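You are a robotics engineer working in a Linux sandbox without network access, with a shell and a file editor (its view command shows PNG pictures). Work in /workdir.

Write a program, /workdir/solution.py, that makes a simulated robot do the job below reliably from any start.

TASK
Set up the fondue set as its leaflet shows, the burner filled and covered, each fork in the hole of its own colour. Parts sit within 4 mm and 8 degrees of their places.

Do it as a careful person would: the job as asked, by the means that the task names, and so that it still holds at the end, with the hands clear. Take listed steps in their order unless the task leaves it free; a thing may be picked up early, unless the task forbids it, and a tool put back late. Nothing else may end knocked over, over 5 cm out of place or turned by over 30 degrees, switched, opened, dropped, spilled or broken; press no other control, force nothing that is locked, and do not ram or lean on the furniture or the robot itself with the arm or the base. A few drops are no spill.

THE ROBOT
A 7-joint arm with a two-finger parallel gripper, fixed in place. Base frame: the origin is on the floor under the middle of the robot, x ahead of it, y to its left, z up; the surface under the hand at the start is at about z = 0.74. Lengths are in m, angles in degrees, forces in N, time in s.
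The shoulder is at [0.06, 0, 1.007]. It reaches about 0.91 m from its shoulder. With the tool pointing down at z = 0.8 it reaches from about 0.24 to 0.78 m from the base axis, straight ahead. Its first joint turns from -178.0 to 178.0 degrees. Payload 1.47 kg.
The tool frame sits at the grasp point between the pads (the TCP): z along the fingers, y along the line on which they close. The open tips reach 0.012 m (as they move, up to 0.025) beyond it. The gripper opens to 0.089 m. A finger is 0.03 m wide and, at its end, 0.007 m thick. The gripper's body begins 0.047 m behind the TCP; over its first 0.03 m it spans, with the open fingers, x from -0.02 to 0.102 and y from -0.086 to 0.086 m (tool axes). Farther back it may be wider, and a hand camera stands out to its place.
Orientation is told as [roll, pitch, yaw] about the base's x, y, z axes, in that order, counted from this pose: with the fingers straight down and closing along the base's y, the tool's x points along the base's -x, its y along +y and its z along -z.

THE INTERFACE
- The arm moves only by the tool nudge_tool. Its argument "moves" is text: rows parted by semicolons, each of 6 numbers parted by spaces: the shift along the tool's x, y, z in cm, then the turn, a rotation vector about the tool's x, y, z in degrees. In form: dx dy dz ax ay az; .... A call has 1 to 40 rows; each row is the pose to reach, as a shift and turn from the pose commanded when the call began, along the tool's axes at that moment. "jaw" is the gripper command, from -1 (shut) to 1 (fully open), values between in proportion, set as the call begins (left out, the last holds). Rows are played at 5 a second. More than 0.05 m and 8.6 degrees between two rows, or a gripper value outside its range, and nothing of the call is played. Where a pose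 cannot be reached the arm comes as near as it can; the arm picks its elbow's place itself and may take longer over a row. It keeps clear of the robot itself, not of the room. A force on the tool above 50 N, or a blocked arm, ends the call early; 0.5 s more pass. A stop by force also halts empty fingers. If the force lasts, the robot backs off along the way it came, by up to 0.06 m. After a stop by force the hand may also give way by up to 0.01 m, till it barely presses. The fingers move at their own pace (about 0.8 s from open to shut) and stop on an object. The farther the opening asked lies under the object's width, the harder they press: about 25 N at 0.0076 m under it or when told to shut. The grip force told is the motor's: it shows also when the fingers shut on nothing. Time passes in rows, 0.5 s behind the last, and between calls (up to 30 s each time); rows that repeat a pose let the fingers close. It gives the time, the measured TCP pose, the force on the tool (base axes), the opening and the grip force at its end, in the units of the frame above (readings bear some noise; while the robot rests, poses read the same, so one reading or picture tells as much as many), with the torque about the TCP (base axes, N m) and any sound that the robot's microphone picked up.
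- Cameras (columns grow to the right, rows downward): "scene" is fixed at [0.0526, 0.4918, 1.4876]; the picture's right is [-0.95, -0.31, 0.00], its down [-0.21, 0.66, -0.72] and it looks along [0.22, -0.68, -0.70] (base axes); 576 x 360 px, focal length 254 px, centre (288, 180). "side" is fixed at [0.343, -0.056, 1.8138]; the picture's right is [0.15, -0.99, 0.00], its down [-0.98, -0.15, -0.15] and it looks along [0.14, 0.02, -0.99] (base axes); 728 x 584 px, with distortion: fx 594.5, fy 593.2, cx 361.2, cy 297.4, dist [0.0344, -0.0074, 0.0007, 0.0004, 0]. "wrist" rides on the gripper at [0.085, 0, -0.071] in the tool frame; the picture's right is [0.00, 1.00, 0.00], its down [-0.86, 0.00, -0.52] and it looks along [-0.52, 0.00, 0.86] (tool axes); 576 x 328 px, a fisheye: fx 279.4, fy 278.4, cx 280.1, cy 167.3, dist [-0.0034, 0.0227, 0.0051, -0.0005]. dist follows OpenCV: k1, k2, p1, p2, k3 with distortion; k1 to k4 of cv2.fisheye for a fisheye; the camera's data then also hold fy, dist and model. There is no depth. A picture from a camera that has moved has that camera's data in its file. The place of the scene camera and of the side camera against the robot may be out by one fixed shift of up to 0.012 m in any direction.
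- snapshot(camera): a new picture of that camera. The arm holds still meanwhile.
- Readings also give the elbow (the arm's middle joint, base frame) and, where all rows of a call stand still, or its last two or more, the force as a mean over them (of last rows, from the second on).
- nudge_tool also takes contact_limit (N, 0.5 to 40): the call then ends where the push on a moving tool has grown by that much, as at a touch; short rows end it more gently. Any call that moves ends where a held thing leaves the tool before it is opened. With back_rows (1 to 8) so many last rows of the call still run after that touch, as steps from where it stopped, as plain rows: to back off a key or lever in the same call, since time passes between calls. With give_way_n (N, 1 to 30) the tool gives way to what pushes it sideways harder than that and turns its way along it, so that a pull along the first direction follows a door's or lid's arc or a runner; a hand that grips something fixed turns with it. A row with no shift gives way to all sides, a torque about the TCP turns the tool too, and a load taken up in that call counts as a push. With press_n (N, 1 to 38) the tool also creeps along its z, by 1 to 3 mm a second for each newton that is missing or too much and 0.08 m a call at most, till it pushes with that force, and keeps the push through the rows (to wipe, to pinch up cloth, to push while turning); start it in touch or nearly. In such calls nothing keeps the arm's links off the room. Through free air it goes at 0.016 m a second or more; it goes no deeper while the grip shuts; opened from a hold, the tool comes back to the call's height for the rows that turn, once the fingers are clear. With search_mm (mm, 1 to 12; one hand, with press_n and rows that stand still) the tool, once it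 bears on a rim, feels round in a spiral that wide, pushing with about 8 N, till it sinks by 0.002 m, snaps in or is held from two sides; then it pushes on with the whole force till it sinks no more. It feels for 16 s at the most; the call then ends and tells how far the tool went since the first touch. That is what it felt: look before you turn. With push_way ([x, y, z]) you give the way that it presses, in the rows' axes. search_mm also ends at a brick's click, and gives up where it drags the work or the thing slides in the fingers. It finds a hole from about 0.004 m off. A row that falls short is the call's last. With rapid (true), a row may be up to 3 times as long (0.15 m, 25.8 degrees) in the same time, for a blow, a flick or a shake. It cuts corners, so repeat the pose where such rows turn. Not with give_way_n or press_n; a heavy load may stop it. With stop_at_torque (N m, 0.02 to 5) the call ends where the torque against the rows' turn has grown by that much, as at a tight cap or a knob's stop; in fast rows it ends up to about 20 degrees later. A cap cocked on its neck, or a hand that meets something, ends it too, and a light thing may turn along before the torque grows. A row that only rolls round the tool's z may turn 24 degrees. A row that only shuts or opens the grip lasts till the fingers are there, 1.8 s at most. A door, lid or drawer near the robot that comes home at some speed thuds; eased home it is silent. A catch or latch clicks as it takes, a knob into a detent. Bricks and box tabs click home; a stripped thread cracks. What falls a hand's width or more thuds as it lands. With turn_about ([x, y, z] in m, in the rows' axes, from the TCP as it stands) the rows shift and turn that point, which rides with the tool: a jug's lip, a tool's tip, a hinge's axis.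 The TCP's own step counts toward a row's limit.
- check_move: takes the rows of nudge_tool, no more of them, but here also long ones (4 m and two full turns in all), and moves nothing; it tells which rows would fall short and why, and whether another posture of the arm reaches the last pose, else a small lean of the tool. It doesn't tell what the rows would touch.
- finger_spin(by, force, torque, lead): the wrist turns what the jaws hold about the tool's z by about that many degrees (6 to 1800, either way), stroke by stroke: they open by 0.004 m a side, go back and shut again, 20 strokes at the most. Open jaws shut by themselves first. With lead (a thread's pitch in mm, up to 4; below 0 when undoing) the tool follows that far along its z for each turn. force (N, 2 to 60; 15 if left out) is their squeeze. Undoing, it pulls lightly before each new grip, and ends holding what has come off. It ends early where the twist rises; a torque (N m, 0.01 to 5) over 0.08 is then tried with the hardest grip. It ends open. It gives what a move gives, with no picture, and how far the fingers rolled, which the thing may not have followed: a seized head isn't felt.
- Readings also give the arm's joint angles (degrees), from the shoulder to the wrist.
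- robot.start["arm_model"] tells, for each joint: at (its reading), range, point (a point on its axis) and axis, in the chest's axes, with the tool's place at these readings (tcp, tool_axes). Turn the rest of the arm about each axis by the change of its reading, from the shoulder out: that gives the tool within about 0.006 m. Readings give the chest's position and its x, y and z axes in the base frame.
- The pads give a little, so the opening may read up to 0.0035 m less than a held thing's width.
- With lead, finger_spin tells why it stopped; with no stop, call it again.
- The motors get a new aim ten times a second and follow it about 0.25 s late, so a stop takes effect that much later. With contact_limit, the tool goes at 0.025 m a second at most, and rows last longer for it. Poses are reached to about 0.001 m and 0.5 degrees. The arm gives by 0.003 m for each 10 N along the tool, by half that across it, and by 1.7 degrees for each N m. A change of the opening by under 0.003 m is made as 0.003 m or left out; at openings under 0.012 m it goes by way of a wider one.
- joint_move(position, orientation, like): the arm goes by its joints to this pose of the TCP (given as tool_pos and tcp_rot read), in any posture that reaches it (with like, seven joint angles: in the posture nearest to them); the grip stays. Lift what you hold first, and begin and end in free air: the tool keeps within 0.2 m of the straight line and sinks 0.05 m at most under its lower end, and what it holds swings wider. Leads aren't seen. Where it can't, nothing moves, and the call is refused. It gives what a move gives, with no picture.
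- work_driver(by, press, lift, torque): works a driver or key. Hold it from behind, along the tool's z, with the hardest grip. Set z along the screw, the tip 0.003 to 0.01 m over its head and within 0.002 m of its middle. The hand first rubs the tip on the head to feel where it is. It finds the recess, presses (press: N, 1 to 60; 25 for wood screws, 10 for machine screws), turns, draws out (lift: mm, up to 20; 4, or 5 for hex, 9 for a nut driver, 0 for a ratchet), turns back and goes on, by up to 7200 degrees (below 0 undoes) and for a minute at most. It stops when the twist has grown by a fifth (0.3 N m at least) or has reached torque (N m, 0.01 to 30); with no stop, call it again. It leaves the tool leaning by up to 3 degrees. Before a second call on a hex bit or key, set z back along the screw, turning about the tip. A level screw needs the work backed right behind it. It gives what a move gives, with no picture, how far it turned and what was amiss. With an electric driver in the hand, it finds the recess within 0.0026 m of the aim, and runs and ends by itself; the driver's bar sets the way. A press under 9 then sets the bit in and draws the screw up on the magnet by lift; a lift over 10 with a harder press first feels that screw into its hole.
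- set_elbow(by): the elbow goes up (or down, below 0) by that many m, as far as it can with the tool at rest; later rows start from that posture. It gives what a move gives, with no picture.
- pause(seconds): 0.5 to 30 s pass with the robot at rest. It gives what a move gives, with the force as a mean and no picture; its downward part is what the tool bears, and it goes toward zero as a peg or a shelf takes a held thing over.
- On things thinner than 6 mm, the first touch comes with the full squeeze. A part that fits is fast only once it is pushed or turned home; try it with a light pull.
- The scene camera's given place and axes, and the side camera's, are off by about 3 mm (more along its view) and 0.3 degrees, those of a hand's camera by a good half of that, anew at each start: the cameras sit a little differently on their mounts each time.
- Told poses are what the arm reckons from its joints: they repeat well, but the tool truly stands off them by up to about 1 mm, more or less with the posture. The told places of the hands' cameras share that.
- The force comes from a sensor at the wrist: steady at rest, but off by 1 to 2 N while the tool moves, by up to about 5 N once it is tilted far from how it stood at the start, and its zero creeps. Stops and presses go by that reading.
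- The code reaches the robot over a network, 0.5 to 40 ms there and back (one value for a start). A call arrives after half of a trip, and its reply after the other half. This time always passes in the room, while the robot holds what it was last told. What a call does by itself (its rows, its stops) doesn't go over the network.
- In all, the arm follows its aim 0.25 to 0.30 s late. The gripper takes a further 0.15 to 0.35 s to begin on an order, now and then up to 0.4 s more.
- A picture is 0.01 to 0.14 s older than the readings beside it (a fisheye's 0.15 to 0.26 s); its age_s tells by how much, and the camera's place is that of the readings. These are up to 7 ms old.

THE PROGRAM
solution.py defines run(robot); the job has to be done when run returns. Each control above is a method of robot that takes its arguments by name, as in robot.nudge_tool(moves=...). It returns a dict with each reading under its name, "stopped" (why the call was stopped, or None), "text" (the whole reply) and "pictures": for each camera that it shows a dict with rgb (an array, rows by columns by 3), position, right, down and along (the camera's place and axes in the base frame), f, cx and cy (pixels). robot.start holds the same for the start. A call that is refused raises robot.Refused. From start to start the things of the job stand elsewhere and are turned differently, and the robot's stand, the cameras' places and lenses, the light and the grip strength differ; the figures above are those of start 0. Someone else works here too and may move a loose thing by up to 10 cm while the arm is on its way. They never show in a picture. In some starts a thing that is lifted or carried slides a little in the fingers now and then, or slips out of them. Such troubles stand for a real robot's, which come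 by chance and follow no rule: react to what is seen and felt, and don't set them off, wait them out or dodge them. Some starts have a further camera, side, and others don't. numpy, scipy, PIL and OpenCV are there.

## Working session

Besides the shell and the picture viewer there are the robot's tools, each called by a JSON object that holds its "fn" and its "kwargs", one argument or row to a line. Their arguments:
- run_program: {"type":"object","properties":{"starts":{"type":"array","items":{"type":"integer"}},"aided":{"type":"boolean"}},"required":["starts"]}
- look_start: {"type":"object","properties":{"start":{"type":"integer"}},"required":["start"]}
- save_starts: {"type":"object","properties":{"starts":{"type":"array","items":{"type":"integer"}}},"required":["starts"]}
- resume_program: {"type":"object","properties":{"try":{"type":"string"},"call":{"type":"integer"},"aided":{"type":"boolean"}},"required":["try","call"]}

Start 0 reads:
t: 0.0
tool_pos: [0.4502, -0.1065, 1.0197]
tcp_rot: [0.0, -0.1, 0.0]
ft_force: [0.0, 0.0, 0.0]
wrist_torque: [0.0, 0.0, 0.0]
width: 0.0888
grasp_force: 0.0
joint angles: [-42.3, -15.7, 24.2, 123.0, 6.8, 71.4, 158.8]
elbow: [0.0499, 0.0381, 1.3021]
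chest position: [-0.0001, 0.0001, 1.0069]
chest axes: [[1.0, 0.0004, 0.0], [-0.0004, 1.0, 0.0], [0.0, 0.0, 1.0]]
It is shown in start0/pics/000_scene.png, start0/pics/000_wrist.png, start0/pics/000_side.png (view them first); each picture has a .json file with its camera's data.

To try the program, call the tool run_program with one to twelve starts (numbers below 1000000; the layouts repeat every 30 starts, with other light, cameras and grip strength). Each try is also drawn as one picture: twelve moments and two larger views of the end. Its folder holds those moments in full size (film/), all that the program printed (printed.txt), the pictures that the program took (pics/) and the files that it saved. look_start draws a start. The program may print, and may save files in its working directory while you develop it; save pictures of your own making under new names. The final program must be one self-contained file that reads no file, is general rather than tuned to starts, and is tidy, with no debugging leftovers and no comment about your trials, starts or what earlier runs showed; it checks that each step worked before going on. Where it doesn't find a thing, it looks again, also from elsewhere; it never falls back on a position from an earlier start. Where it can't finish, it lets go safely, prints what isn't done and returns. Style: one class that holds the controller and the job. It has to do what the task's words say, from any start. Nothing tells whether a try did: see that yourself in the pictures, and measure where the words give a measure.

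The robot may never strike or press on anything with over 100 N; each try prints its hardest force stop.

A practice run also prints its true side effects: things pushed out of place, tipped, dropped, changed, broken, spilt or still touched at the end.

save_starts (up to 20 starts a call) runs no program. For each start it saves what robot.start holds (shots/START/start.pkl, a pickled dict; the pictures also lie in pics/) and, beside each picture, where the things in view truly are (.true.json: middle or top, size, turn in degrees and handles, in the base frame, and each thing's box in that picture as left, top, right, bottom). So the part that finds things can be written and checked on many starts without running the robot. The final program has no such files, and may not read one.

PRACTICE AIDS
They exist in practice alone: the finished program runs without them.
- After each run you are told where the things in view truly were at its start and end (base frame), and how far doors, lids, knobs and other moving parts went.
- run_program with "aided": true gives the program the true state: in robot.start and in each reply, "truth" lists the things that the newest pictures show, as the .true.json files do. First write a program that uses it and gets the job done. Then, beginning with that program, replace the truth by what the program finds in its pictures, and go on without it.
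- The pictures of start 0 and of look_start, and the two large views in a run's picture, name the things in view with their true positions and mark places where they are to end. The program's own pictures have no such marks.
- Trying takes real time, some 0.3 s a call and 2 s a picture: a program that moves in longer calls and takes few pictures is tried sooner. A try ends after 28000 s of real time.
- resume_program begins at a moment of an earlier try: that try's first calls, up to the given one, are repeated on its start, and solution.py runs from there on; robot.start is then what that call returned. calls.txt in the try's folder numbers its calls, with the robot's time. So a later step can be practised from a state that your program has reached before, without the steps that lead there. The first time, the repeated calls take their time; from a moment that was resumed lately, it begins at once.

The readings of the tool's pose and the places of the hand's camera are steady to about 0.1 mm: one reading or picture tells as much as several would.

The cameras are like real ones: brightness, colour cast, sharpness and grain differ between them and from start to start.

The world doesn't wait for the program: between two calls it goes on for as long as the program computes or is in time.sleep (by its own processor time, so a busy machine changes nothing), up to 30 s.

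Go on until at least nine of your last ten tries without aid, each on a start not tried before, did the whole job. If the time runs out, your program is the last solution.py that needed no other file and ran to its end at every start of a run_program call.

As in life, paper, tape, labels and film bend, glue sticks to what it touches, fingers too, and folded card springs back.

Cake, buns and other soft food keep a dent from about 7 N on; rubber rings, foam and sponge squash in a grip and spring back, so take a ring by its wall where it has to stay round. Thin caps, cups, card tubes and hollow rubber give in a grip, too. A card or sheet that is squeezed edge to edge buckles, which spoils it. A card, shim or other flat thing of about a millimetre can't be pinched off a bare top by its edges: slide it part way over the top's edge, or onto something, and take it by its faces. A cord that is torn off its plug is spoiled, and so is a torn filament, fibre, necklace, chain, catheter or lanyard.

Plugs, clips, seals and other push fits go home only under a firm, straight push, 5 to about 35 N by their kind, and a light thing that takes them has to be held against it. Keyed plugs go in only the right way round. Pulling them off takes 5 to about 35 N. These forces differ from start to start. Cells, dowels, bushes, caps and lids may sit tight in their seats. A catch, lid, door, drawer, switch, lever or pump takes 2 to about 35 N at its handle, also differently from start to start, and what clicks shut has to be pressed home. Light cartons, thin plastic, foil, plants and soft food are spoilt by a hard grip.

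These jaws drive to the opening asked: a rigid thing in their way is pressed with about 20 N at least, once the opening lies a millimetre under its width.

```bash
cd /workdir; ls -laR . | head -50; for f in start0/pics/*.json; do echo $f; cat $f; echo; done; nproc; free -g; python3 -V; python3 -c "import cv2, scipy, numpy; print(cv2.__version__, scipy.__version__, numpy.__version__)"; pip list 2>/dev/null
```

```text
.:
total 16
drwxr-xr-x  4 agent agent 4096 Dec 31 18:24 .
drwxr-xr-x 22 root  root  4096 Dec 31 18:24 ..
drwxr-xr-x  2 agent agent 4096 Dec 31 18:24 pics
drwxr-xr-x  3 agent agent 4096 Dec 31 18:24 start0

./pics:
total 8
drwxr-xr-x 2 agent agent 4096 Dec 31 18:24 .
drwxr-xr-x 4 agent agent 4096 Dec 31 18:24 ..

./start0:
total 12
drwxr-xr-x 3 agent agent 4096 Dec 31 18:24 .
drwxr-xr-x 4 agent agent 4096 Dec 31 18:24 ..
drwxr-xr-x 2 agent agent 4096 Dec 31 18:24 pics

./start0/pics:
total 1228
drwxr-xr-x 2 agent agent   4096 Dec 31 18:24 .
drwxr-xr-x 3 agent agent   4096 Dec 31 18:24 ..
-rw-r--r-- 1 agent agent    199 Jan  1  1970 000_scene.json
-rw-r--r-- 1 agent agent 346737 Jan  1  1970 000_scene.png
-rw-r--r-- 1 agent agent    275 Jan  1  1970 000_side.json
-rw-r--r-- 1 agent agent 638260 Jan  1  1970 000_side.png
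-rw-r--r-- 1 agent agent    273 Jan  1  1970 000_wrist.json
-rw-r--r-- 1 agent agent 249017 Jan  1  1970 000_wrist.png
start0/pics/000_scene.json
{"position": [0.0526, 0.4918, 1.4876], "right": [-0.9523, -0.3052, 0.0], "down": [-0.2129, 0.6642, -0.7166], "along": [0.2187, -0.6824, -0.6975], "f": 253.5, "cx": 288.0, "cy": 180.0, "age_s": 0.044}
start0/pics/000_side.json
{"position": [0.343, -0.056, 1.8138], "right": [0.1535, -0.9881, 0.0], "down": [-0.9775, -0.1519, -0.1461], "along": [0.1444, 0.0224, -0.9893], "f": 594.5, "cx": 361.2, "cy": 297.4, "fy": 593.2, "dist": [0.0344, -0.0074, 0.0007, 0.0004, 0], "model": "radial", "age_s": 0.045}
start0/pics/000_wrist.json
{"position": [0.3657, -0.1062, 1.0906], "right": [-0.0013, 1.0, 0.0012], "down": [0.8554, 0.0005, 0.5181], "along": [0.5181, 0.0017, -0.8554], "f": 279.4, "cx": 280.1, "cy": 167.3, "fy": 278.4, "dist": [-0.0034, 0.0227, 0.0051, -0.0005], "model": "fisheye", "age_s": 0.202}
2
               total        used        free      shared  buff/cache   available
Mem:               3           0           3           0           0           3
Swap:              0           0           0
Python 3.13.15
4.12.0 1.16.1 2.3.5
```

View /workdir/start0/pics/000_scene.png

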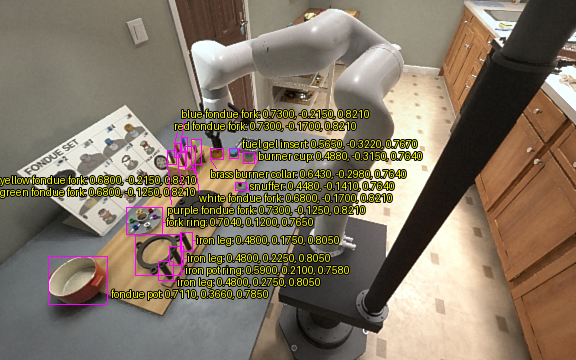

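View /workdir/start0/pics/000_wrist.png

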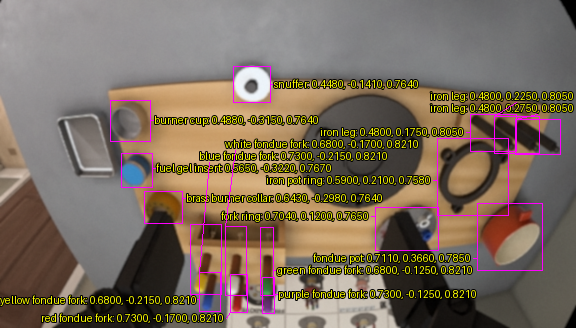

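View /workdir/start0/pics/000_side.png

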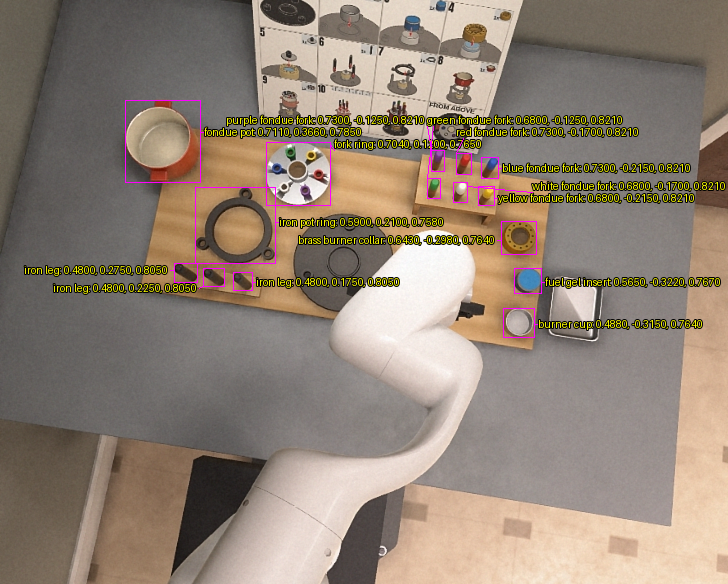

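{"fn": "save_starts", "kwargs": {
  "starts": [0,1,2,3,4,5,6,7,8,9,10,11,12,13,14,15,16,17,18,19]
}}

```text
shots/0: start.pkl, pics/000_scene.true.json, pics/000_wrist.true.json, pics/000_side.true.json
shots/1: start.pkl, pics/000_scene.true.json, pics/000_wrist.true.json, pics/000_side.true.json
shots/2: start.pkl, pics/000_scene.true.json, pics/000_wrist.true.json, pics/000_side.true.json
shots/3: start.pkl, pics/000_scene.true.json, pics/000_wrist.true.json, pics/000_side.true.json
shots/4: start.pkl, pics/000_scene.true.json, pics/000_wrist.true.json, pics/000_side.true.json
shots/5: start.pkl, pics/000_scene.true.json, pics/000_wrist.true.json, pics/000_side.true.json
shots/6: start.pkl, pics/000_scene.true.json, pics/000_wrist.true.json, pics/000_side.true.json
shots/7: start.pkl, pics/000_scene.true.json, pics/000_wrist.true.json, pics/000_side.true.json
shots/8: start.pkl, pics/000_scene.true.json, pics/000_wrist.true.json, pics/000_side.true.json
shots/9: start.pkl, pics/000_scene.true.json, pics/000_wrist.true.json, pics/000_side.true.json
shots/10: start.pkl, pics/000_scene.true.json, pics/000_wrist.true.json, pics/000_side.true.json
shots/11: start.pkl, pics/000_scene.true.json, pics/000_wrist.true.json, pics/000_side.true.json
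shots/12: start.pkl, pics/000_scene.true.json, pics/000_wrist.true.json, pics/000_side.true.json
shots/13: start.pkl, pics/000_scene.true.json, pics/000_wrist.true.json, pics/000_side.true.json
shots/14: start.pkl, pics/000_scene.true.json, pics/000_wrist.true.json, pics/000_side.true.json
shots/15: start.pkl, pics/000_scene.true.json, pics/000_wrist.true.json, pics/000_side.true.json
shots/16: start.pkl, pics/000_scene.true.json, pics/000_wrist.true.json, pics/000_side.true.json
shots/17: start.pkl, pics/000_scene.true.json, pics/000_wrist.true.json, pics/000_side.true.json
shots/18: start.pkl, pics/000_scene.true.json, pics/000_wrist.true.json, pics/000_side.true.json
shots/19: start.pkl, pics/000_scene.true.json, pics/000_wrist.true.json, pics/000_side.true.json
```

{"fn": "look_start", "kwargs": {
  "start": 1
}}

```text
t: 0.0
tool_pos: [0.4484, 0.2904, 1.0254]
tcp_rot: [0.0, -0.1, -0.1]
ft_force: [0.0, 0.0, 0.0]
wrist_torque: [0.0, 0.0, 0.0]
width: 0.0888
grasp_force: 0.1
joint angles: [33.5, 1.2, 3.3, 106.0, -0.1, 72.8, -143.1]
elbow: [0.1069, 0.0352, 1.299]
chest position: [0.0001, 0.0002, 1.0069]
chest axes: [[1.0, 0.0004, 0.0], [-0.0004, 1.0, 0.0], [0.0, 0.0, 1.0]]
pictures: runs/002_start1/pics/000_scene.png, runs/002_start1/pics/000_wrist.png, runs/002_start1/pics/000_side.png
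```

```bash
cd /workdir; ls -R shots/0 runs | head -40; python3 -c "
import json
for c in ['scene','wrist','side']:
    d=json.load(open(f'shots/0/pics/000_{c}.true.json'))
    print(c, type(d))
    if c=='side':
        for x in (d if isinstance(d,list) else d.items()): print(x)
import pickle
s=pickle.load(open('shots/0/start.pkl','rb'))
for k,v in s.items():
    if k!='pictures': print(k,repr(v))
for k,v in s['pictures'].items(): print(k,{a:(b if a!='rgb' else b.shape) for a,b in v.items()})
"
```

```text
runs:
002_start1

runs/002_start1:
pics

runs/002_start1/pics:
000_scene.json
000_scene.png
000_side.json
000_side.png
000_wrist.json
000_wrist.png

shots/0:
pics
start.pkl

shots/0/pics:
000_scene.json
000_scene.png
000_scene.true.json
000_side.json
000_side.png
000_side.true.json
000_wrist.json
000_wrist.png
000_wrist.true.json
scene <class 'dict'>
wrist <class 'dict'>
side <class 'dict'>
('time_s', 0.0)
('things', [{'name': 'burner cup', 'centre': [0.488, -0.315, 0.764], 'size': [0.05, 0.05, 0.024], 'yaw': 2.0, 'tilt': 0, 'foot_top_z': [0.752, 0.776], 'box': [503, 308, 534, 337]}, {'name': 'fuel gel insert', 'centre': [0.565, -0.322, 0.767], 'size': [0.041, 0.041, 0.03], 'yaw': 10.0, 'tilt': 0, 'foot_top_z': [0.752, 0.782], 'box': [514, 268, 541, 293]}, {'name': 'brass burner collar', 'centre': [0.643, -0.298, 0.764], 'size': [0.057, 0.057, 0.025], 'yaw': 68.0, 'tilt': 0, 'foot_top_z': [0.752, 0.777], 'box': [501, 221, 536, 254]}, {'name': 'snuffer', 'centre': [0.448, -0.141, 0.764], 'size': [0.044, 0.044, 0.024], 'yaw': -27.0, 'tilt': 0, 'foot_top_z': [0.752, 0.777]}, {'name': 'iron leg', 'centre': [0.48, 0.275, 0.805], 'size': [0.017, 0.017, 0.1], 'yaw': -90.0, 'tilt': 0, 'foot_top_z': [0.755, 0.855], 'box': [174, 263, 197, 282]}, {'name': 'iron leg', 'centre':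 [0.48, 0.225, 0.805], 'size': [0.017, 0.017, 0.1], 'yaw': -90.0, 'tilt': 0, 'foot_top_z': [0.755, 0.855], 'box': [203, 268, 224, 286]}, {'name': 'iron leg', 'centre': [0.48, 0.175, 0.805], 'size': [0.017, 0.017, 0.1], 'yaw': -90.0, 'tilt': 0, 'foot_top_z': [0.755, 0.855], 'box': [233, 272, 252, 290]}, {'name': 'iron pot ring', 'centre': [0.59, 0.21, 0.758], 'size': [0.142, 0.141, 0.012], 'yaw': -90.0, 'tilt': 0, 'foot_top_z': [0.752, 0.764], 'box': [195, 187, 275, 263]}, {'name': 'fondue pot', 'centre': [0.711, 0.366, 0.785], 'size': [0.152, 0.114, 0.067], 'yaw': -172.0, 'tilt': 0, 'foot_top_z': [0.752, 0.819], 'box': [125, 100, 200, 182]}, {'name': 'fork ring', 'centre': [0.704, 0.12, 0.765], 'size': [0.116, 0.116, 0.027], 'yaw': -90.0, 'tilt': 0, 'foot_top_z': [0.752, 0.779], 'box': [266, 142, 330, 205]}, {'name': 'red fondue fork', 'centre': [0.73, -0.17, 0.821], 'size': [0.014, 0.014, 0.131], 'yaw': -90.0, 'tilt': 0, 'foot_top_z': [0.756, 0.887], 'box': [456, 153, 471, 174]}, {'name': 'yellow fondue fork', 'centre': [0.68, -0.215, 0.821], 'size': [0.014, 0.014, 0.131], 'yaw': -90.0, 'tilt': 0, 'foot_top_z': [0.756, 0.887], 'box': [478, 186, 494, 205]}, {'name': 'green fondue fork', 'centre': [0.68, -0.125, 0.821], 'size': [0.014, 0.014, 0.131], 'yaw': -90.0, 'tilt': 0, 'foot_top_z': [0.756, 0.887], 'box': [427, 178, 440, 198]}, {'name': 'blue fondue fork', 'centre': [0.73, -0.215, 0.821], 'size': [0.014, 0.014, 0.131], 'yaw': -90.0, 'tilt': 0, 'foot_top_z': [0.756, 0.887], 'box': [481, 157, 498, 178]}, {'name': 'white fondue fork', 'centre': [0.68, -0.17, 0.821], 'size': [0.014, 0.014, 0.131], 'yaw': -90.0, 'tilt': 0, 'foot_top_z': [0.756, 0.887], 'box': [453, 182, 467, 202]}, {'name': 'purple fondue fork', 'centre': [0.73, -0.125, 0.821], 'size': [0.014, 0.014, 0.131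], 'yaw': -90.0, 'tilt': 0, 'foot_top_z': [0.756, 0.887], 'box': [431, 150, 444, 171]}])
stopped None
text 't: 0.0\ntool_pos: [0.4502, -0.1065, 1.0197]\ntcp_rot: [0.0, -0.1, 0.0]\nft_force: [0.0, 0.0, 0.0]\nwrist_torque: [0.0, 0.0, 0.0]\nwidth: 0.0888\ngrasp_force: 0.0\njoint angles: [-42.3, -15.7, 24.2, 123.0, 6.8, 71.4, 158.8]\nelbow: [0.0499, 0.0381, 1.3021]\nchest position: [-0.0001, 0.0001, 1.0069]\nchest axes: [[1.0, 0.0004, 0.0], [-0.0004, 1.0, 0.0], [0.0, 0.0, 1.0]]'
t 0.0
tool_pos [0.4502, -0.1065, 1.0197]
tcp_rot [0.0, -0.1, 0.0]
ft_force [0.0, 0.0, 0.0]
wrist_torque [0.0, 0.0, 0.0]
width 0.0888
grasp_force 0.0
joint angles [-42.3, -15.7, 24.2, 123.0, 6.8, 71.4, 158.8]
elbow [0.0499, 0.0381, 1.3021]
chest position [-0.0001, 0.0001, 1.0069]
chest axes [[1.0, 0.0004, 0.0], [-0.0004, 1.0, 0.0], [0.0, 0.0, 1.0]]
arm_model {'at': [-42.34, -15.69, 24.15, 123.0, 6.76, 71.44, 158.83], 'range': [[-175.0, 175.0], [-116.0, 118.0], [-175.0, 175.0], [-3.0, 181.0], [-175.0, 175.0], [-95.0, 178.0], [-175.0, 175.0]], 'point': [[0.06, 0.0, 0.0], [0.06, 0.0, 0.0], [0.0014, 0.0534, 0.2821], [0.05, 0.0382, 0.295], [0.379, -0.0793, 0.2593], [0.379, -0.0793, 0.2593], [0.45, -0.1066, 0.1624]], 'axis': [[0.0, 0.0, 1.0], [0.6736, 0.7391, 0.0], [-0.1999, 0.1822, 0.9627], [0.3235, 0.9397, -0.1107], [0.8845, -0.3419, -0.3173], [0.3608, 0.9326, 0.001], [0.0013, 0.0006, -1.0]], 'slides': [False, False, False, False, False, False, False], 'tcp': [0.4502, -0.1065, 0.0126], 'tool_axes': [[-1.0, -0.0004, -0.0013], [-0.0004, 1.0, 0.0006], [0.0013, 0.0006, -1.0]]}
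scene {'position': array([0.0526, 0.4918, 1.4876]), 'right': array([-0.9523, -0.3052,  0.    ]), 'down': array([-0.2129,  0.6642, -0.7166]), 'along': array([ 0.2187, -0.6824, -0.6975]), 'f': 253.5, 'cx': 288.0, 'cy': 180.0, 'age_s': 0.044, 'rgb': (360, 576, 3)}
wrist {'position': array([ 0.3657, -0.1062,  1.0906]), 'right': array([-0.0013,  1.    ,  0.0012]), 'down': array([8.554e-01, 5.000e-04, 5.181e-01]), 'along': array([ 0.5181,  0.0017, -0.8554]), 'f': 279.4, 'cx': 280.1, 'cy': 167.3, 'fy': 278.4, 'dist': array([-0.0034,  0.0227,  0.0051, -0.0005]), 'model': 'fisheye', 'age_s': 0.202, 'rgb': (328, 576, 3)}
side {'position': array([ 0.343 , -0.056 ,  1.8138]), 'right': array([ 0.1535, -0.9881,  0.    ]), 'down': array([-0.9775, -0.1519, -0.1461]), 'along': array([ 0.1444,  0.0224, -0.9893]), 'f': 594.5, 'cx': 361.2, 'cy': 297.4, 'fy': 593.2, 'dist': array([ 0.0344, -0.0074,  0.0007,  0.0004,  0.    ]), 'model': 'radial', 'age_s': 0.045, 'rgb': (584, 728, 3)}
```

{"fn": "save_starts", "kwargs": {
  "starts": [20,21,22,23,24,25,26,27,28,29]
}}

```text
shots/20: start.pkl, pics/000_scene.true.json, pics/000_wrist.true.json, pics/000_side.true.json
shots/21: start.pkl, pics/000_scene.true.json, pics/000_wrist.true.json, pics/000_side.true.json
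shots/22: start.pkl, pics/000_scene.true.json, pics/000_wrist.true.json, pics/000_side.true.json
shots/23: start.pkl, pics/000_scene.true.json, pics/000_wrist.true.json, pics/000_side.true.json
shots/24: start.pkl, pics/000_scene.true.json, pics/000_wrist.true.json, pics/000_side.true.json
shots/25: start.pkl, pics/000_scene.true.json, pics/000_wrist.true.json, pics/000_side.true.json
shots/26: start.pkl, pics/000_scene.true.json, pics/000_wrist.true.json, pics/000_side.true.json
shots/27: start.pkl, pics/000_scene.true.json, pics/000_wrist.true.json, pics/000_side.true.json
shots/28: start.pkl, pics/000_scene.true.json, pics/000_wrist.true.json, pics/000_side.true.json
shots/29: start.pkl, pics/000_scene.true.json, pics/000_wrist.true.json, pics/000_side.true.json
```

View /workdir/runs/002_start1/pics/000_side.png

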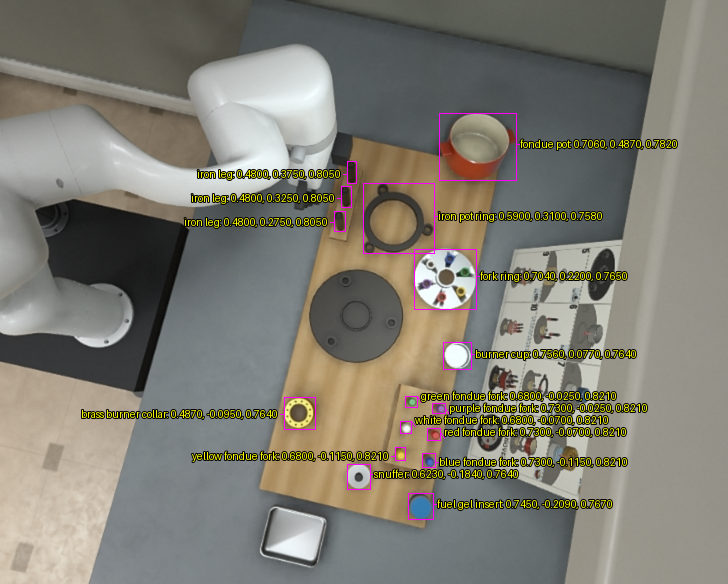

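```bash
cd /workdir; cat > tab.py <<'E'
import json,pickle,os,glob
for s in range(30):
    T={}
    for c in ['scene','wrist','side']:
        p=f'shots/{s}/pics/000_{c}.true.json'
        if not os.path.exists(p): continue
        d=json.load(open(p))
        for t in d['things']:
            T[(t['name'],tuple(t['centre']))]=t
        ks=list(d.keys())
    st=pickle.load(open(f'shots/{s}/start.pkl','rb'))
    print('==',s,st['tool_pos'],list(st['pictures']),st['chest position'],ks)
    for k in sorted(T):
        t=T[k]
        print('   ',t['name'].replace('fondue ',''),t['centre'],t['size'],t['yaw'],t['foot_top_z'],{a:b for a,b in t.items() if a not in('name','centre','size','yaw','foot_top_z','box','tilt')} or '')
E
python3 tab.py > tab.txt; grep == tab.txt; sed -n 17,70p tab.txt
```

```text
== 0 [0.4502, -0.1065, 1.0197] ['scene', 'wrist', 'side'] [-0.0001, 0.0001, 1.0069] ['time_s', 'things']
== 1 [0.4484, 0.2904, 1.0254] ['scene', 'wrist', 'side'] [0.0001, 0.0002, 1.0069] ['time_s', 'things']
== 2 [0.3849, -0.0704, 1.0756] ['scene', 'wrist', 'side'] [0.0002, 0.0, 1.007] ['time_s', 'things']
== 3 [0.4079, 0.25, 1.0584] ['scene', 'wrist', 'side'] [-0.0001, -0.0001, 1.0069] ['time_s', 'things']
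== 4 [0.273, 0.3533, 1.1088] ['scene', 'wrist', 'side'] [0.0002, -0.0001, 1.0071] ['time_s', 'things']
== 5 [0.5107, 0.0435, 1.0095] ['scene', 'wrist', 'side'] [0.0001, 0.0001, 1.0069] ['time_s', 'things']
== 6 [0.4177, -0.1989, 1.0287] ['scene', 'wrist', 'side'] [0.0001, 0.0, 1.0069] ['time_s', 'things']
== 7 [0.3846, 0.073, 1.0789] ['scene', 'wrist', 'side'] [-0.0001, 0.0, 1.0072] ['time_s', 'things']
== 8 [0.4435, -0.0967, 1.0887] ['scene', 'wrist', 'side'] [-0.0001, 0.0001, 1.0069] ['time_s', 'things']
== 9 [0.4215, -0.1144, 1.038] ['scene', 'wrist', 'side'] [0.0, -0.0001, 1.0069] ['time_s', 'things']
== 10 [0.3735, 0.1178, 1.074] ['scene', 'wrist', 'side'] [0.0001, 0.0001, 1.007] ['time_s', 'things']
== 11 [0.4313, 0.1403, 1.0192] ['scene', 'wrist', 'side'] [-0.0001, -0.0001, 1.0069] ['time_s', 'things']
== 12 [0.4341, 0.1778, 1.1161] ['scene', 'wrist', 'side'] [-0.0002, -0.0002, 1.0067] ['time_s', 'things']
== 13 [0.3912, -0.0194, 1.11] ['scene', 'wrist', 'side'] [-0.0001, 0.0, 1.007] ['time_s', 'things']
== 14 [0.3849, -0.0266, 1.0906] ['scene', 'wrist', 'side'] [0.0, 0.0, 1.007] ['time_s', 'things']
== 15 [0.4796, -0.1084, 1.0591] ['scene', 'wrist', 'side'] [0.0001, -0.0, 1.0072] ['time_s', 'things']
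== 16 [0.422, -0.0912, 1.0995] ['scene', 'wrist', 'side'] [0.0002, 0.0002, 1.0069] ['time_s', 'things']
== 17 [0.4002, -0.1807, 1.036] ['scene', 'wrist', 'side'] [0.0002, -0.0003, 1.0071] ['time_s', 'things']
== 18 [0.3904, 0.2484, 1.0478] ['scene', 'wrist', 'side'] [0.0001, 0.0001, 1.007] ['time_s', 'things']
== 19 [0.3872, -0.1933, 1.0795] ['scene', 'wrist', 'side'] [-0.0002, 0.0, 1.0069] ['time_s', 'things']
== 20 [0.3904, 0.2481, 1.0824] ['scene', 'wrist', 'side'] [-0.0001, 0.0, 1.007] ['time_s', 'things']
== 21 [0.3912, 0.2475, 1.0744] ['scene', 'wrist', 'side'] [0.0, -0.0001, 1.0069] ['time_s', 'things']
== 22 [0.4144, -0.3377, 1.0517] ['scene', 'wrist', 'side'] [-0.0001, 0.0001, 1.007] ['time_s', 'things']
== 23 [0.406, 0.2222, 1.076] ['scene', 'wrist', 'side'] [-0.0001, -0.0001, 1.007] ['time_s', 'things']
== 24 [0.4033, 0.1721, 1.0103] ['scene', 'wrist', 'side'] [0.0001, -0.0, 1.0071] ['time_s', 'things']
== 25 [0.2929, -0.265, 1.0836] ['scene', 'wrist', 'side'] [0.0001, -0.0, 1.0071] ['time_s', 'things']
== 26 [0.3856, 0.3111, 1.0944] ['scene', 'wrist', 'side'] [-0.0001, 0.0, 1.0071] ['time_s', 'things']
== 27 [0.3763, 0.3781, 1.0793] ['scene', 'wrist', 'side'] [-0.0002, 0.0002, 1.007] ['time_s', 'things']
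== 28 [0.3401, 0.1449, 1.0887] ['scene', 'wrist', 'side'] [0.0001, 0.0002, 1.0071] ['time_s', 'things']
== 29 [0.3831, 0.2597, 1.1098] ['scene', 'wrist', 'side'] [-0.0, 0.0001, 1.007] ['time_s', 'things']
    yellow fork [0.68, -0.215, 0.821] [0.014, 0.014, 0.131] -90.0 [0.756, 0.887] 
== 1 [0.4484, 0.2904, 1.0254] ['scene', 'wrist', 'side'] [0.0001, 0.0002, 1.0069] ['time_s', 'things']
    blue fork [0.73, -0.115, 0.821] [0.014, 0.014, 0.131] -90.0 [0.756, 0.887] 
    brass burner collar [0.487, -0.095, 0.764] [0.057, 0.057, 0.025] 89.0 [0.752, 0.777] 
    burner cup [0.756, 0.077, 0.764] [0.05, 0.05, 0.024] 165.0 [0.752, 0.776] 
    pot [0.706, 0.487, 0.782] [0.152, 0.114, 0.067] 27.0 [0.73, 0.834] 
    fork ring [0.704, 0.22, 0.765] [0.116, 0.116, 0.027] -90.0 [0.752, 0.779] 
    fuel gel insert [0.745, -0.209, 0.767] [0.041, 0.041, 0.03] 137.0 [0.752, 0.782] 
    green fork [0.68, -0.025, 0.821] [0.014, 0.014, 0.131] -90.0 [0.756, 0.887] 
    iron leg [0.48, 0.275, 0.805] [0.017, 0.017, 0.1] -90.0 [0.755, 0.855] 
    iron leg [0.48, 0.325, 0.805] [0.017, 0.017, 0.1] -90.0 [0.755, 0.855] 
    iron leg [0.48, 0.375, 0.805] [0.017, 0.017, 0.1] -90.0 [0.755, 0.855] 
    iron pot ring [0.59, 0.31, 0.758] [0.142, 0.141, 0.012] -90.0 [0.752, 0.764] 
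    purple fork [0.73, -0.025, 0.821] [0.014, 0.014, 0.131] -90.0 [0.756, 0.887] 
    red fork [0.73, -0.07, 0.821] [0.014, 0.014, 0.131] -90.0 [0.756, 0.887] 
    snuffer [0.623, -0.184, 0.764] [0.044, 0.044, 0.024] -84.0 [0.752, 0.776] 
    white fork [0.68, -0.07, 0.821] [0.014, 0.014, 0.131] -90.0 [0.756, 0.887] 
    yellow fork [0.68, -0.115, 0.821] [0.014, 0.014, 0.131] -90.0 [0.756, 0.887] 
== 2 [0.3849, -0.0704, 1.0756] ['scene', 'wrist', 'side'] [0.0002, 0.0, 1.007] ['time_s', 'things']
    blue fork [0.73, -0.065, 0.821] [0.014, 0.014, 0.131] -90.0 [0.756, 0.887] 
    brass burner collar [0.721, 0.084, 0.764] [0.057, 0.057, 0.025] -170.0 [0.752, 0.777] 
    burner cup [0.499, -0.031, 0.764] [0.05, 0.05, 0.024] -124.0 [0.752, 0.776] 
    pot [0.702, 0.438, 0.785] [0.152, 0.114, 0.067] -90.0 [0.752, 0.819] 
    fork ring [0.704, 0.27, 0.765] [0.116, 0.116, 0.027] -90.0 [0.752, 0.779] 
    fuel gel insert [0.475, -0.104, 0.767] [0.041, 0.041, 0.03] -105.0 [0.752, 0.782] 
    green fork [0.68, 0.025, 0.821] [0.014, 0.014, 0.131] -90.0 [0.756, 0.887] 
    iron leg [0.48, 0.325, 0.805] [0.017, 0.017, 0.1] -90.0 [0.755, 0.855] 
    iron leg [0.48, 0.375, 0.805] [0.017, 0.017, 0.1] -90.0 [0.755, 0.855] 
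    iron leg [0.48, 0.425, 0.805] [0.017, 0.017, 0.1] -90.0 [0.755, 0.855] 
    iron pot ring [0.59, 0.36, 0.758] [0.142, 0.141, 0.012] -90.0 [0.752, 0.764] 
    purple fork [0.73, 0.025, 0.821] [0.014, 0.014, 0.131] -90.0 [0.756, 0.887] 
    red fork [0.73, -0.02, 0.821] [0.014, 0.014, 0.131] -90.0 [0.756, 0.887] 
    snuffer [0.613, -0.168, 0.764] [0.044, 0.044, 0.024] 115.0 [0.752, 0.776] 
    white fork [0.68, -0.02, 0.821] [0.014, 0.014, 0.131] -90.0 [0.756, 0.887] 
    yellow fork [0.68, -0.065, 0.821] [0.014, 0.014, 0.131] -90.0 [0.756, 0.887] 
== 3 [0.4079, 0.25, 1.0584] ['scene', 'wrist', 'side'] [-0.0001, -0.0001, 1.0069] ['time_s', 'things']
    blue fork [0.73, -0.165, 0.821] [0.014, 0.014, 0.131] -90.0 [0.756, 0.887] 
    brass burner collar [0.754, -0.018, 0.764] [0.057, 0.057, 0.025] -84.0 [0.752, 0.777] 
    burner cup [0.628, -0.104, 0.764] [0.05, 0.05, 0.024] 87.0 [0.752, 0.776] 
    pot [0.717, 0.434, 0.783] [0.152, 0.114, 0.067] -171.0 [0.733, 0.833] 
    fork ring [0.704, 0.17, 0.765] [0.116, 0.116, 0.027] -90.0 [0.752, 0.779] 
    fuel gel insert [0.525, -0.224, 0.767] [0.041, 0.041, 0.03] 29.0 [0.752, 0.782] 
    green fork [0.68, -0.075, 0.821] [0.014, 0.014, 0.131] -90.0 [0.756, 0.887] 
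    iron leg [0.48, 0.225, 0.805] [0.017, 0.017, 0.1] -90.0 [0.755, 0.855] 
    iron leg [0.48, 0.275, 0.805] [0.017, 0.017, 0.1] -90.0 [0.755, 0.855] 
    iron leg [0.48, 0.325, 0.805] [0.017, 0.017, 0.1] -90.0 [0.755, 0.855] 
    iron pot ring [0.59, 0.26, 0.758] [0.142, 0.141, 0.012] -90.0 [0.752, 0.764] 
    purple fork [0.73, -0.075, 0.821] [0.014, 0.014, 0.131] -90.0 [0.756, 0.887] 
    red fork [0.73, -0.12, 0.821] [0.014, 0.014, 0.131] -90.0 [0.756, 0.887] 
    snuffer [0.638, -0.266, 0.764] [0.044, 0.044, 0.024] 48.0 [0.752, 0.776] 
    white fork [0.68, -0.12, 0.821] [0.014, 0.014, 0.131] -90.0 [0.756, 0.887] 
    yellow fork [0.68, -0.165, 0.821] [0.014, 0.014, 0.131] -90.0 [0.756, 0.887] 
== 4 [0.273, 0.3533, 1.1088] ['scene', 'wrist', 'side'] [0.0002, -0.0001, 1.0071] ['time_s', 'things']
    blue fork [0.73, -0.115, 0.821] [0.014, 0.014, 0.131] -90.0 [0.756, 0.887] 
```

```bash
cd /workdir; mkdir -p v; cat > mont.py <<'E'
import pickle,cv2,numpy as np,sys
cam=sys.argv[1]; ids=[int(x) for x in sys.argv[3:]]; cols=int(sys.argv[2])
ims=[]
for s in ids:
    st=pickle.load(open(f'shots/{s}/start.pkl','rb'))
    if cam not in st['pictures']: continue
    im=st['pictures'][cam]['rgb'][:,:,::-1].copy()
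    cv2.putText(im,str(s),(5,20),0,0.7,(0,255,255),2); ims.append(im)
while len(ims)%cols: ims.append(np.zeros_like(ims[0]))
cv2.imwrite('v/m.png',np.vstack([np.hstack(ims[i:i+cols]) for i in range(0,len(ims),cols)]))
E
python3 mont.py wrist 3 0 1 2 3 4 5 6 7 8 9 10 11
```

```text
(no output)
```

View /workdir/v/m.png

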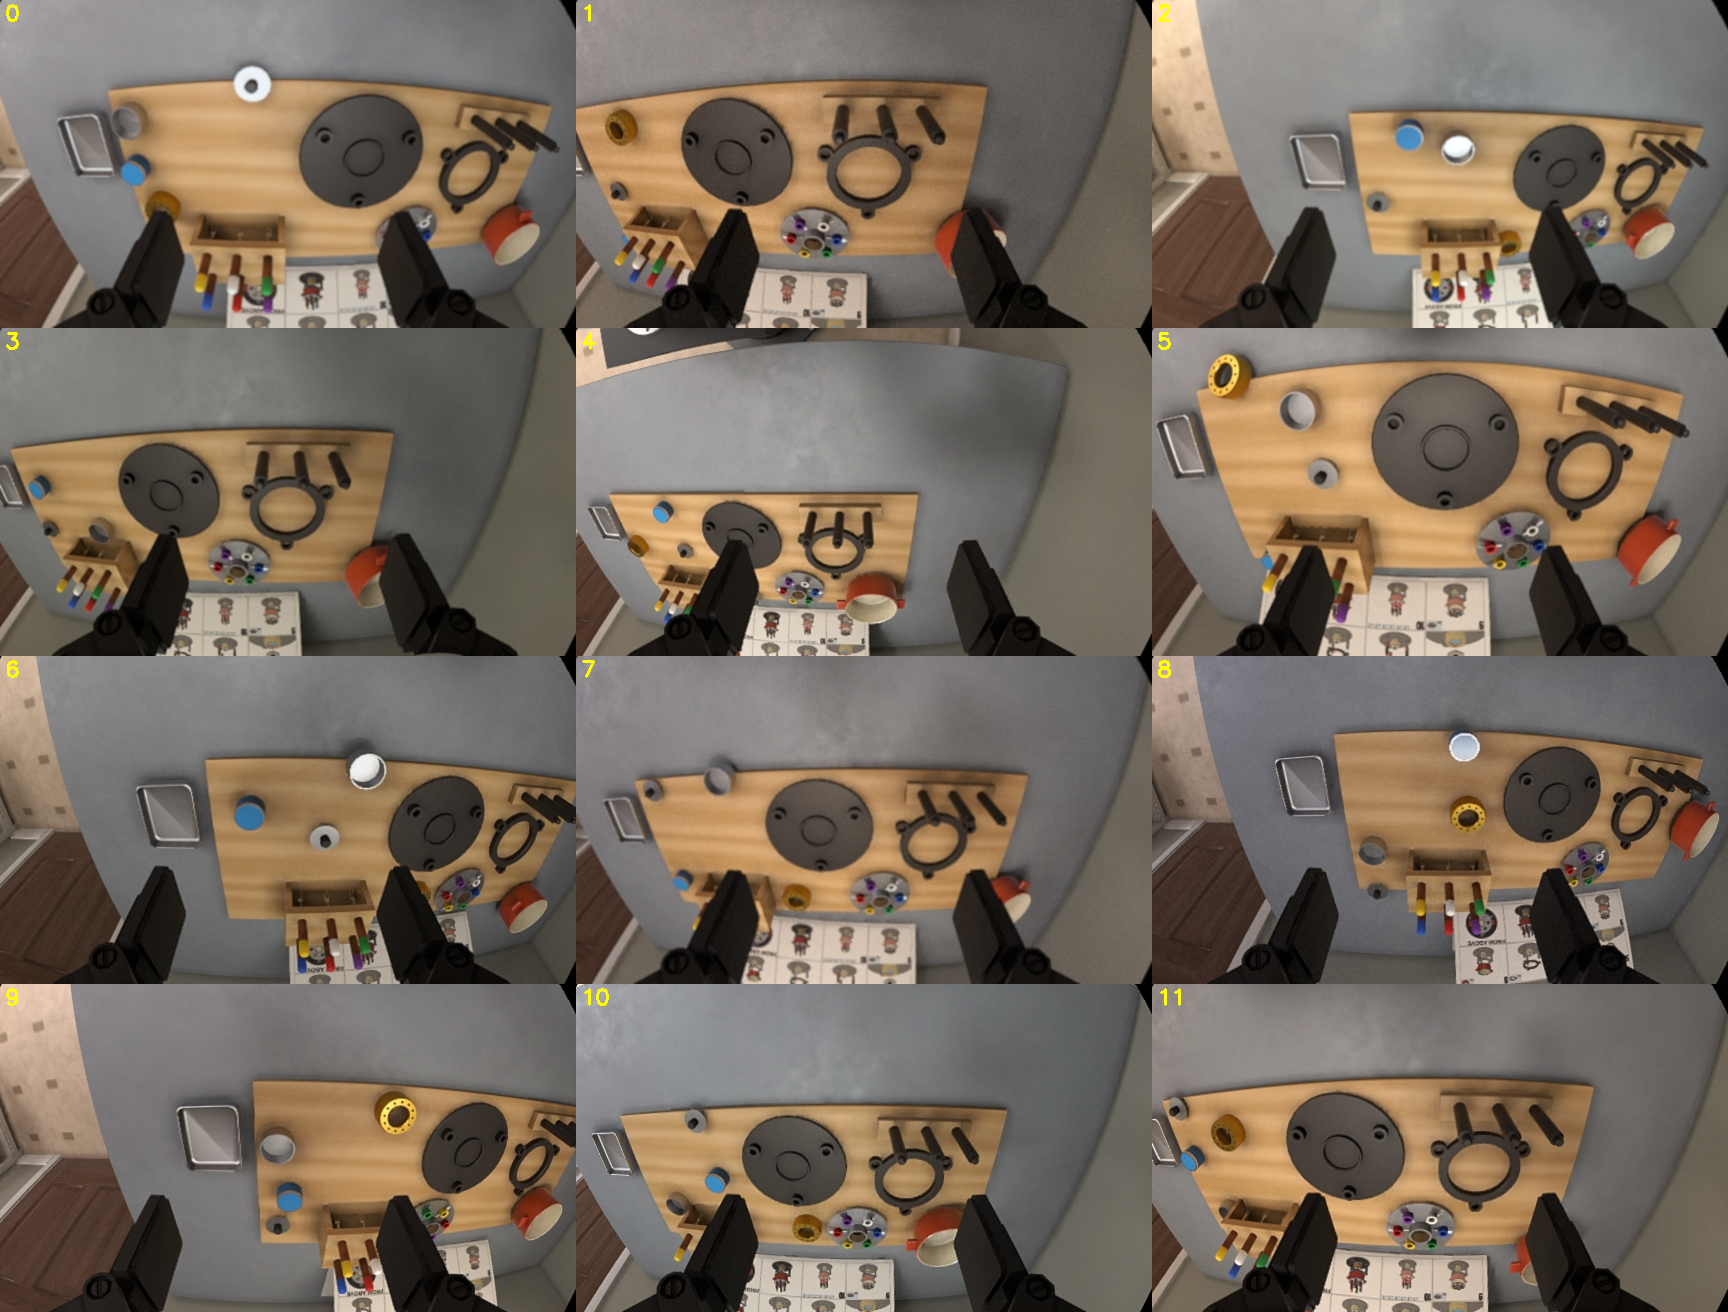

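```bash
cd /workdir; cat > tab.py <<'E'
import json,pickle,os,glob
for s in range(30):
    T={}
    for c in ['scene','wrist','side']:
        p=f'shots/{s}/pics/000_{c}.true.json'
        if not os.path.exists(p): continue
        d=json.load(open(p))
        for t in d['things']:
            T[t['name']]=t
    def f(n,y=False):
        if n not in T: return '     --      '
        t=T[n]; return '%.3f,%6.3f'%tuple(t['centre'][:2])+(' y%4d'%t['yaw'] if y else '')+(' T%d'%t['tilt'] if t['tilt'] else '')
    print('%2d'%s,'ring',f('iron pot ring',1),'fr',f('fork ring',1),'red',f('red fondue fork'),'cup',f('burner cup'),'gel',f('fuel gel insert'),'col',f('brass burner collar'),'snf',f('snuffer'),'pot',f('fondue pot',1))
E
python3 tab.py; cat > crop.py <<'E'
import cv2,sys
p=sys.argv[1]; x0,y0,x1,y1=map(int,sys.argv[2:6]); k=float(sys.argv[6])
im=cv2.imread(p)[y0:y1,x0:x1]
im=cv2.resize(im,None,fx=k,fy=k,interpolation=cv2.INTER_CUBIC)
if len(sys.argv)>7 and sys.argv[7]=='r': im=im[::-1,::-1]
cv2.imwrite('v/c.png',im)
E
python3 mont.py side 3 2 3 4 5 6 7
```

```text
 0 ring 0.590, 0.210 y -90 fr 0.704, 0.120 y -90 red 0.730,-0.170 cup 0.488,-0.315 gel 0.565,-0.322 col 0.643,-0.298 snf 0.448,-0.141 pot 0.711, 0.366 y-172
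 1 ring 0.590, 0.310 y -90 fr 0.704, 0.220 y -90 red 0.730,-0.070 cup 0.756, 0.077 gel 0.745,-0.209 col 0.487,-0.095 snf 0.623,-0.184 pot 0.706, 0.487 y  27 T13
 2 ring 0.590, 0.360 y -90 fr 0.704, 0.270 y -90 red 0.730,-0.020 cup 0.499,-0.031 gel 0.475,-0.104 col 0.721, 0.084 snf 0.613,-0.168 pot 0.702, 0.438 y -90
 3 ring 0.590, 0.260 y -90 fr 0.704, 0.170 y -90 red 0.730,-0.120 cup 0.628,-0.104 gel 0.525,-0.224 col 0.754,-0.018 snf 0.638,-0.266 pot 0.717, 0.434 y-171 T14
 4 ring 0.590, 0.310 y -90 fr 0.704, 0.220 y -90 red 0.730,-0.070 cup 0.742, 0.089 gel 0.478,-0.061 col 0.594,-0.212 snf 0.599,-0.056 pot 0.702, 0.388 y -90
 5 ring 0.590, 0.260 y -90 fr 0.704, 0.170 y -90 red 0.730,-0.120 cup 0.492,-0.117 gel 0.743,-0.234 col 0.436,-0.220 T21 snf 0.585,-0.104 pot 0.717, 0.437 y  -9 T13
 6 ring 0.590, 0.260 y -90 fr 0.704, 0.170 y -90 red 0.730,-0.120 cup 0.453,-0.087 gel 0.517,-0.240 col 0.699, 0.058 snf 0.565,-0.133 pot 0.763, 0.387 y-120
 7 ring 0.590, 0.210 y -90 fr 0.704, 0.120 y -90 red 0.730,-0.170 cup 0.450,-0.145 gel 0.674,-0.302 col 0.710,-0.047 snf 0.465,-0.301 pot 0.725, 0.386 y -24 T13
 8 ring 0.590, 0.310 y -90 fr 0.704, 0.220 y -90 red 0.730,-0.070 cup 0.655,-0.204 gel 0.462,-0.053 col 0.580,-0.040 snf 0.763,-0.209 pot 0.595, 0.486 y-179 T13
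 9 ring 0.590, 0.410 y -90 fr 0.715, 0.182 y  89 red 0.730, 0.030 cup 0.536,-0.117 gel 0.628,-0.098 col 0.482, 0.049 snf 0.704,-0.117 pot 0.702, 0.488 y -90
10 ring 0.590, 0.210 y -90 fr 0.704, 0.120 y -90 red 0.730,-0.170 cup 0.651,-0.266 gel 0.578,-0.138 col 0.698, 0.020 snf 0.462,-0.155 pot 0.702, 0.288 y -90
11 ring 0.590, 0.210 y -90 fr 0.704, 0.120 y -90 red 0.730,-0.170 cup 0.689,-0.269 gel 0.557,-0.299 col 0.511,-0.188 snf 0.462,-0.299 pot 0.764, 0.358 y  96
12 ring 0.590, 0.260 y -90 fr 0.704, 0.170 y -90 red 0.730,-0.120 cup 0.617,-0.267 gel 0.751, 0.014 col 0.543,-0.171 snf 0.630,-0.185 pot 0.702, 0.338 y -90
13 ring 0.590, 0.210 y -90 fr 0.704, 0.120 y -90 red 0.730,-0.170 cup 0.574,-0.268 gel 0.596,-0.173 col 0.737,-0.281 snf 0.462,-0.312 pot 0.637, 0.380 y -12 T16
14 ring 0.590, 0.210 y -90 fr 0.704, 0.120 y -90 red 0.730,-0.170 cup 0.573,-0.147 gel 0.523,-0.284 col 0.694, 0.000 snf 0.662,-0.319 pot 0.775, 0.329 y -72 T16
15 ring 0.590, 0.310 y -90 fr 0.724, 0.159 y 179 red 0.730,-0.070 cup 0.473,-0.074 gel 0.461,-0.184 col 0.691,-0.200 snf 0.745, 0.036 pot 0.702, 0.388 y -90
16 ring 0.590, 0.310 y -90 fr 0.704, 0.220 y -90 red 0.730,-0.070 cup 0.477,-0.042 gel 0.654,-0.222 col 0.506,-0.207 snf 0.740,-0.194 pot 0.702, 0.388 y -90
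17 ring 0.590, 0.210 y -90 fr 0.704, 0.120 y -90 red 0.730,-0.170 cup 0.436,-0.196 T25 gel 0.632,-0.229 col 0.709,-0.033 snf 0.661,-0.311 pot 0.629, 0.384 y -19 T14
18 ring 0.590, 0.410 y -90 fr 0.704, 0.320 y -90 red 0.730, 0.030 cup 0.690, 0.126 gel 0.608,-0.090 col 0.468, 0.053 snf 0.678,-0.089 pot 0.673, 0.568 y-168
19 ring 0.590, 0.310 y -90 fr 0.704, 0.220 y -90 red 0.730,-0.070 cup 0.592,-0.191 gel 0.697, 0.115 col 0.580,-0.040 snf 0.472,-0.189 pot 0.702, 0.388 y -90
20 ring 0.590, 0.210 y -90 fr 0.704, 0.120 y -90 red 0.730,-0.170 cup 0.751,-0.302 gel 0.595,-0.308 col 0.575,-0.179 snf 0.673,-0.302 pot 0.662, 0.385 y   3 T14
21 ring 0.590, 0.260 y -90 fr 0.704, 0.170 y -90 red 0.730,-0.120 cup 0.622,-0.241 gel 0.757,-0.248 col 0.724, 0.042 snf 0.432,-0.110 T36 pot 0.730, 0.416 y   5
22 ring 0.590, 0.210 y -90 fr 0.704, 0.120 y -90 red 0.730,-0.170 cup 0.669,-0.276 gel 0.594,-0.224 col 0.700,-0.064 snf 0.577,-0.315 pot 0.782, 0.339 y-111 T13
23 ring 0.592, 0.355 y -93 fr 0.704, 0.170 y -90 red 0.730,-0.120 cup 0.603,-0.213 gel 0.505,-0.114 col 0.692,-0.012 snf 0.764,-0.224 pot 0.778, 0.372 y  10 T15
24 ring 0.590, 0.410 y -90 fr 0.704, 0.320 y -90 red 0.730, 0.030 cup 0.626,-0.076 gel 0.595, 0.036 col 0.489,-0.092 snf 0.743,-0.064 pot 0.702, 0.488 y -90
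25 ring 0.590, 0.110 y -90 fr 0.704, 0.020 y -90 red 0.730,-0.270 cup 0.436,-0.395 T25 gel 0.609,-0.270 col 0.751,-0.413 snf 0.620,-0.373 pot 0.613, 0.287 y 173 T13
26 ring 0.590, 0.210 y -90 fr 0.704, 0.120 y -90 red 0.730,-0.170 cup 0.487,-0.140 gel 0.628,-0.159 col 0.668,-0.296 snf 0.447,-0.293 pot 0.596, 0.367 y 173
27 ring 0.590, 0.310 y -90 fr 0.704, 0.220 y -90 red 0.730,-0.070 cup 0.487,-0.040 gel 0.489,-0.200 col 0.589,-0.049 snf 0.672,-0.220 pot 0.654, 0.457 y-179
28 ring 0.590, 0.410 y -90 fr 0.704, 0.320 y -90 red 0.730, 0.030 cup 0.580, 0.052 gel 0.586,-0.105 col 0.749, 0.152 snf 0.753,-0.066 pot 0.702, 0.488 y -90
29 ring 0.590, 0.260 y -90 fr 0.704, 0.170 y -90 red 0.730,-0.120 cup 0.744,-0.245 gel 0.521,-0.211 col 0.595,-0.253 snf 0.458,-0.200 pot 0.702, 0.338 y -90
```

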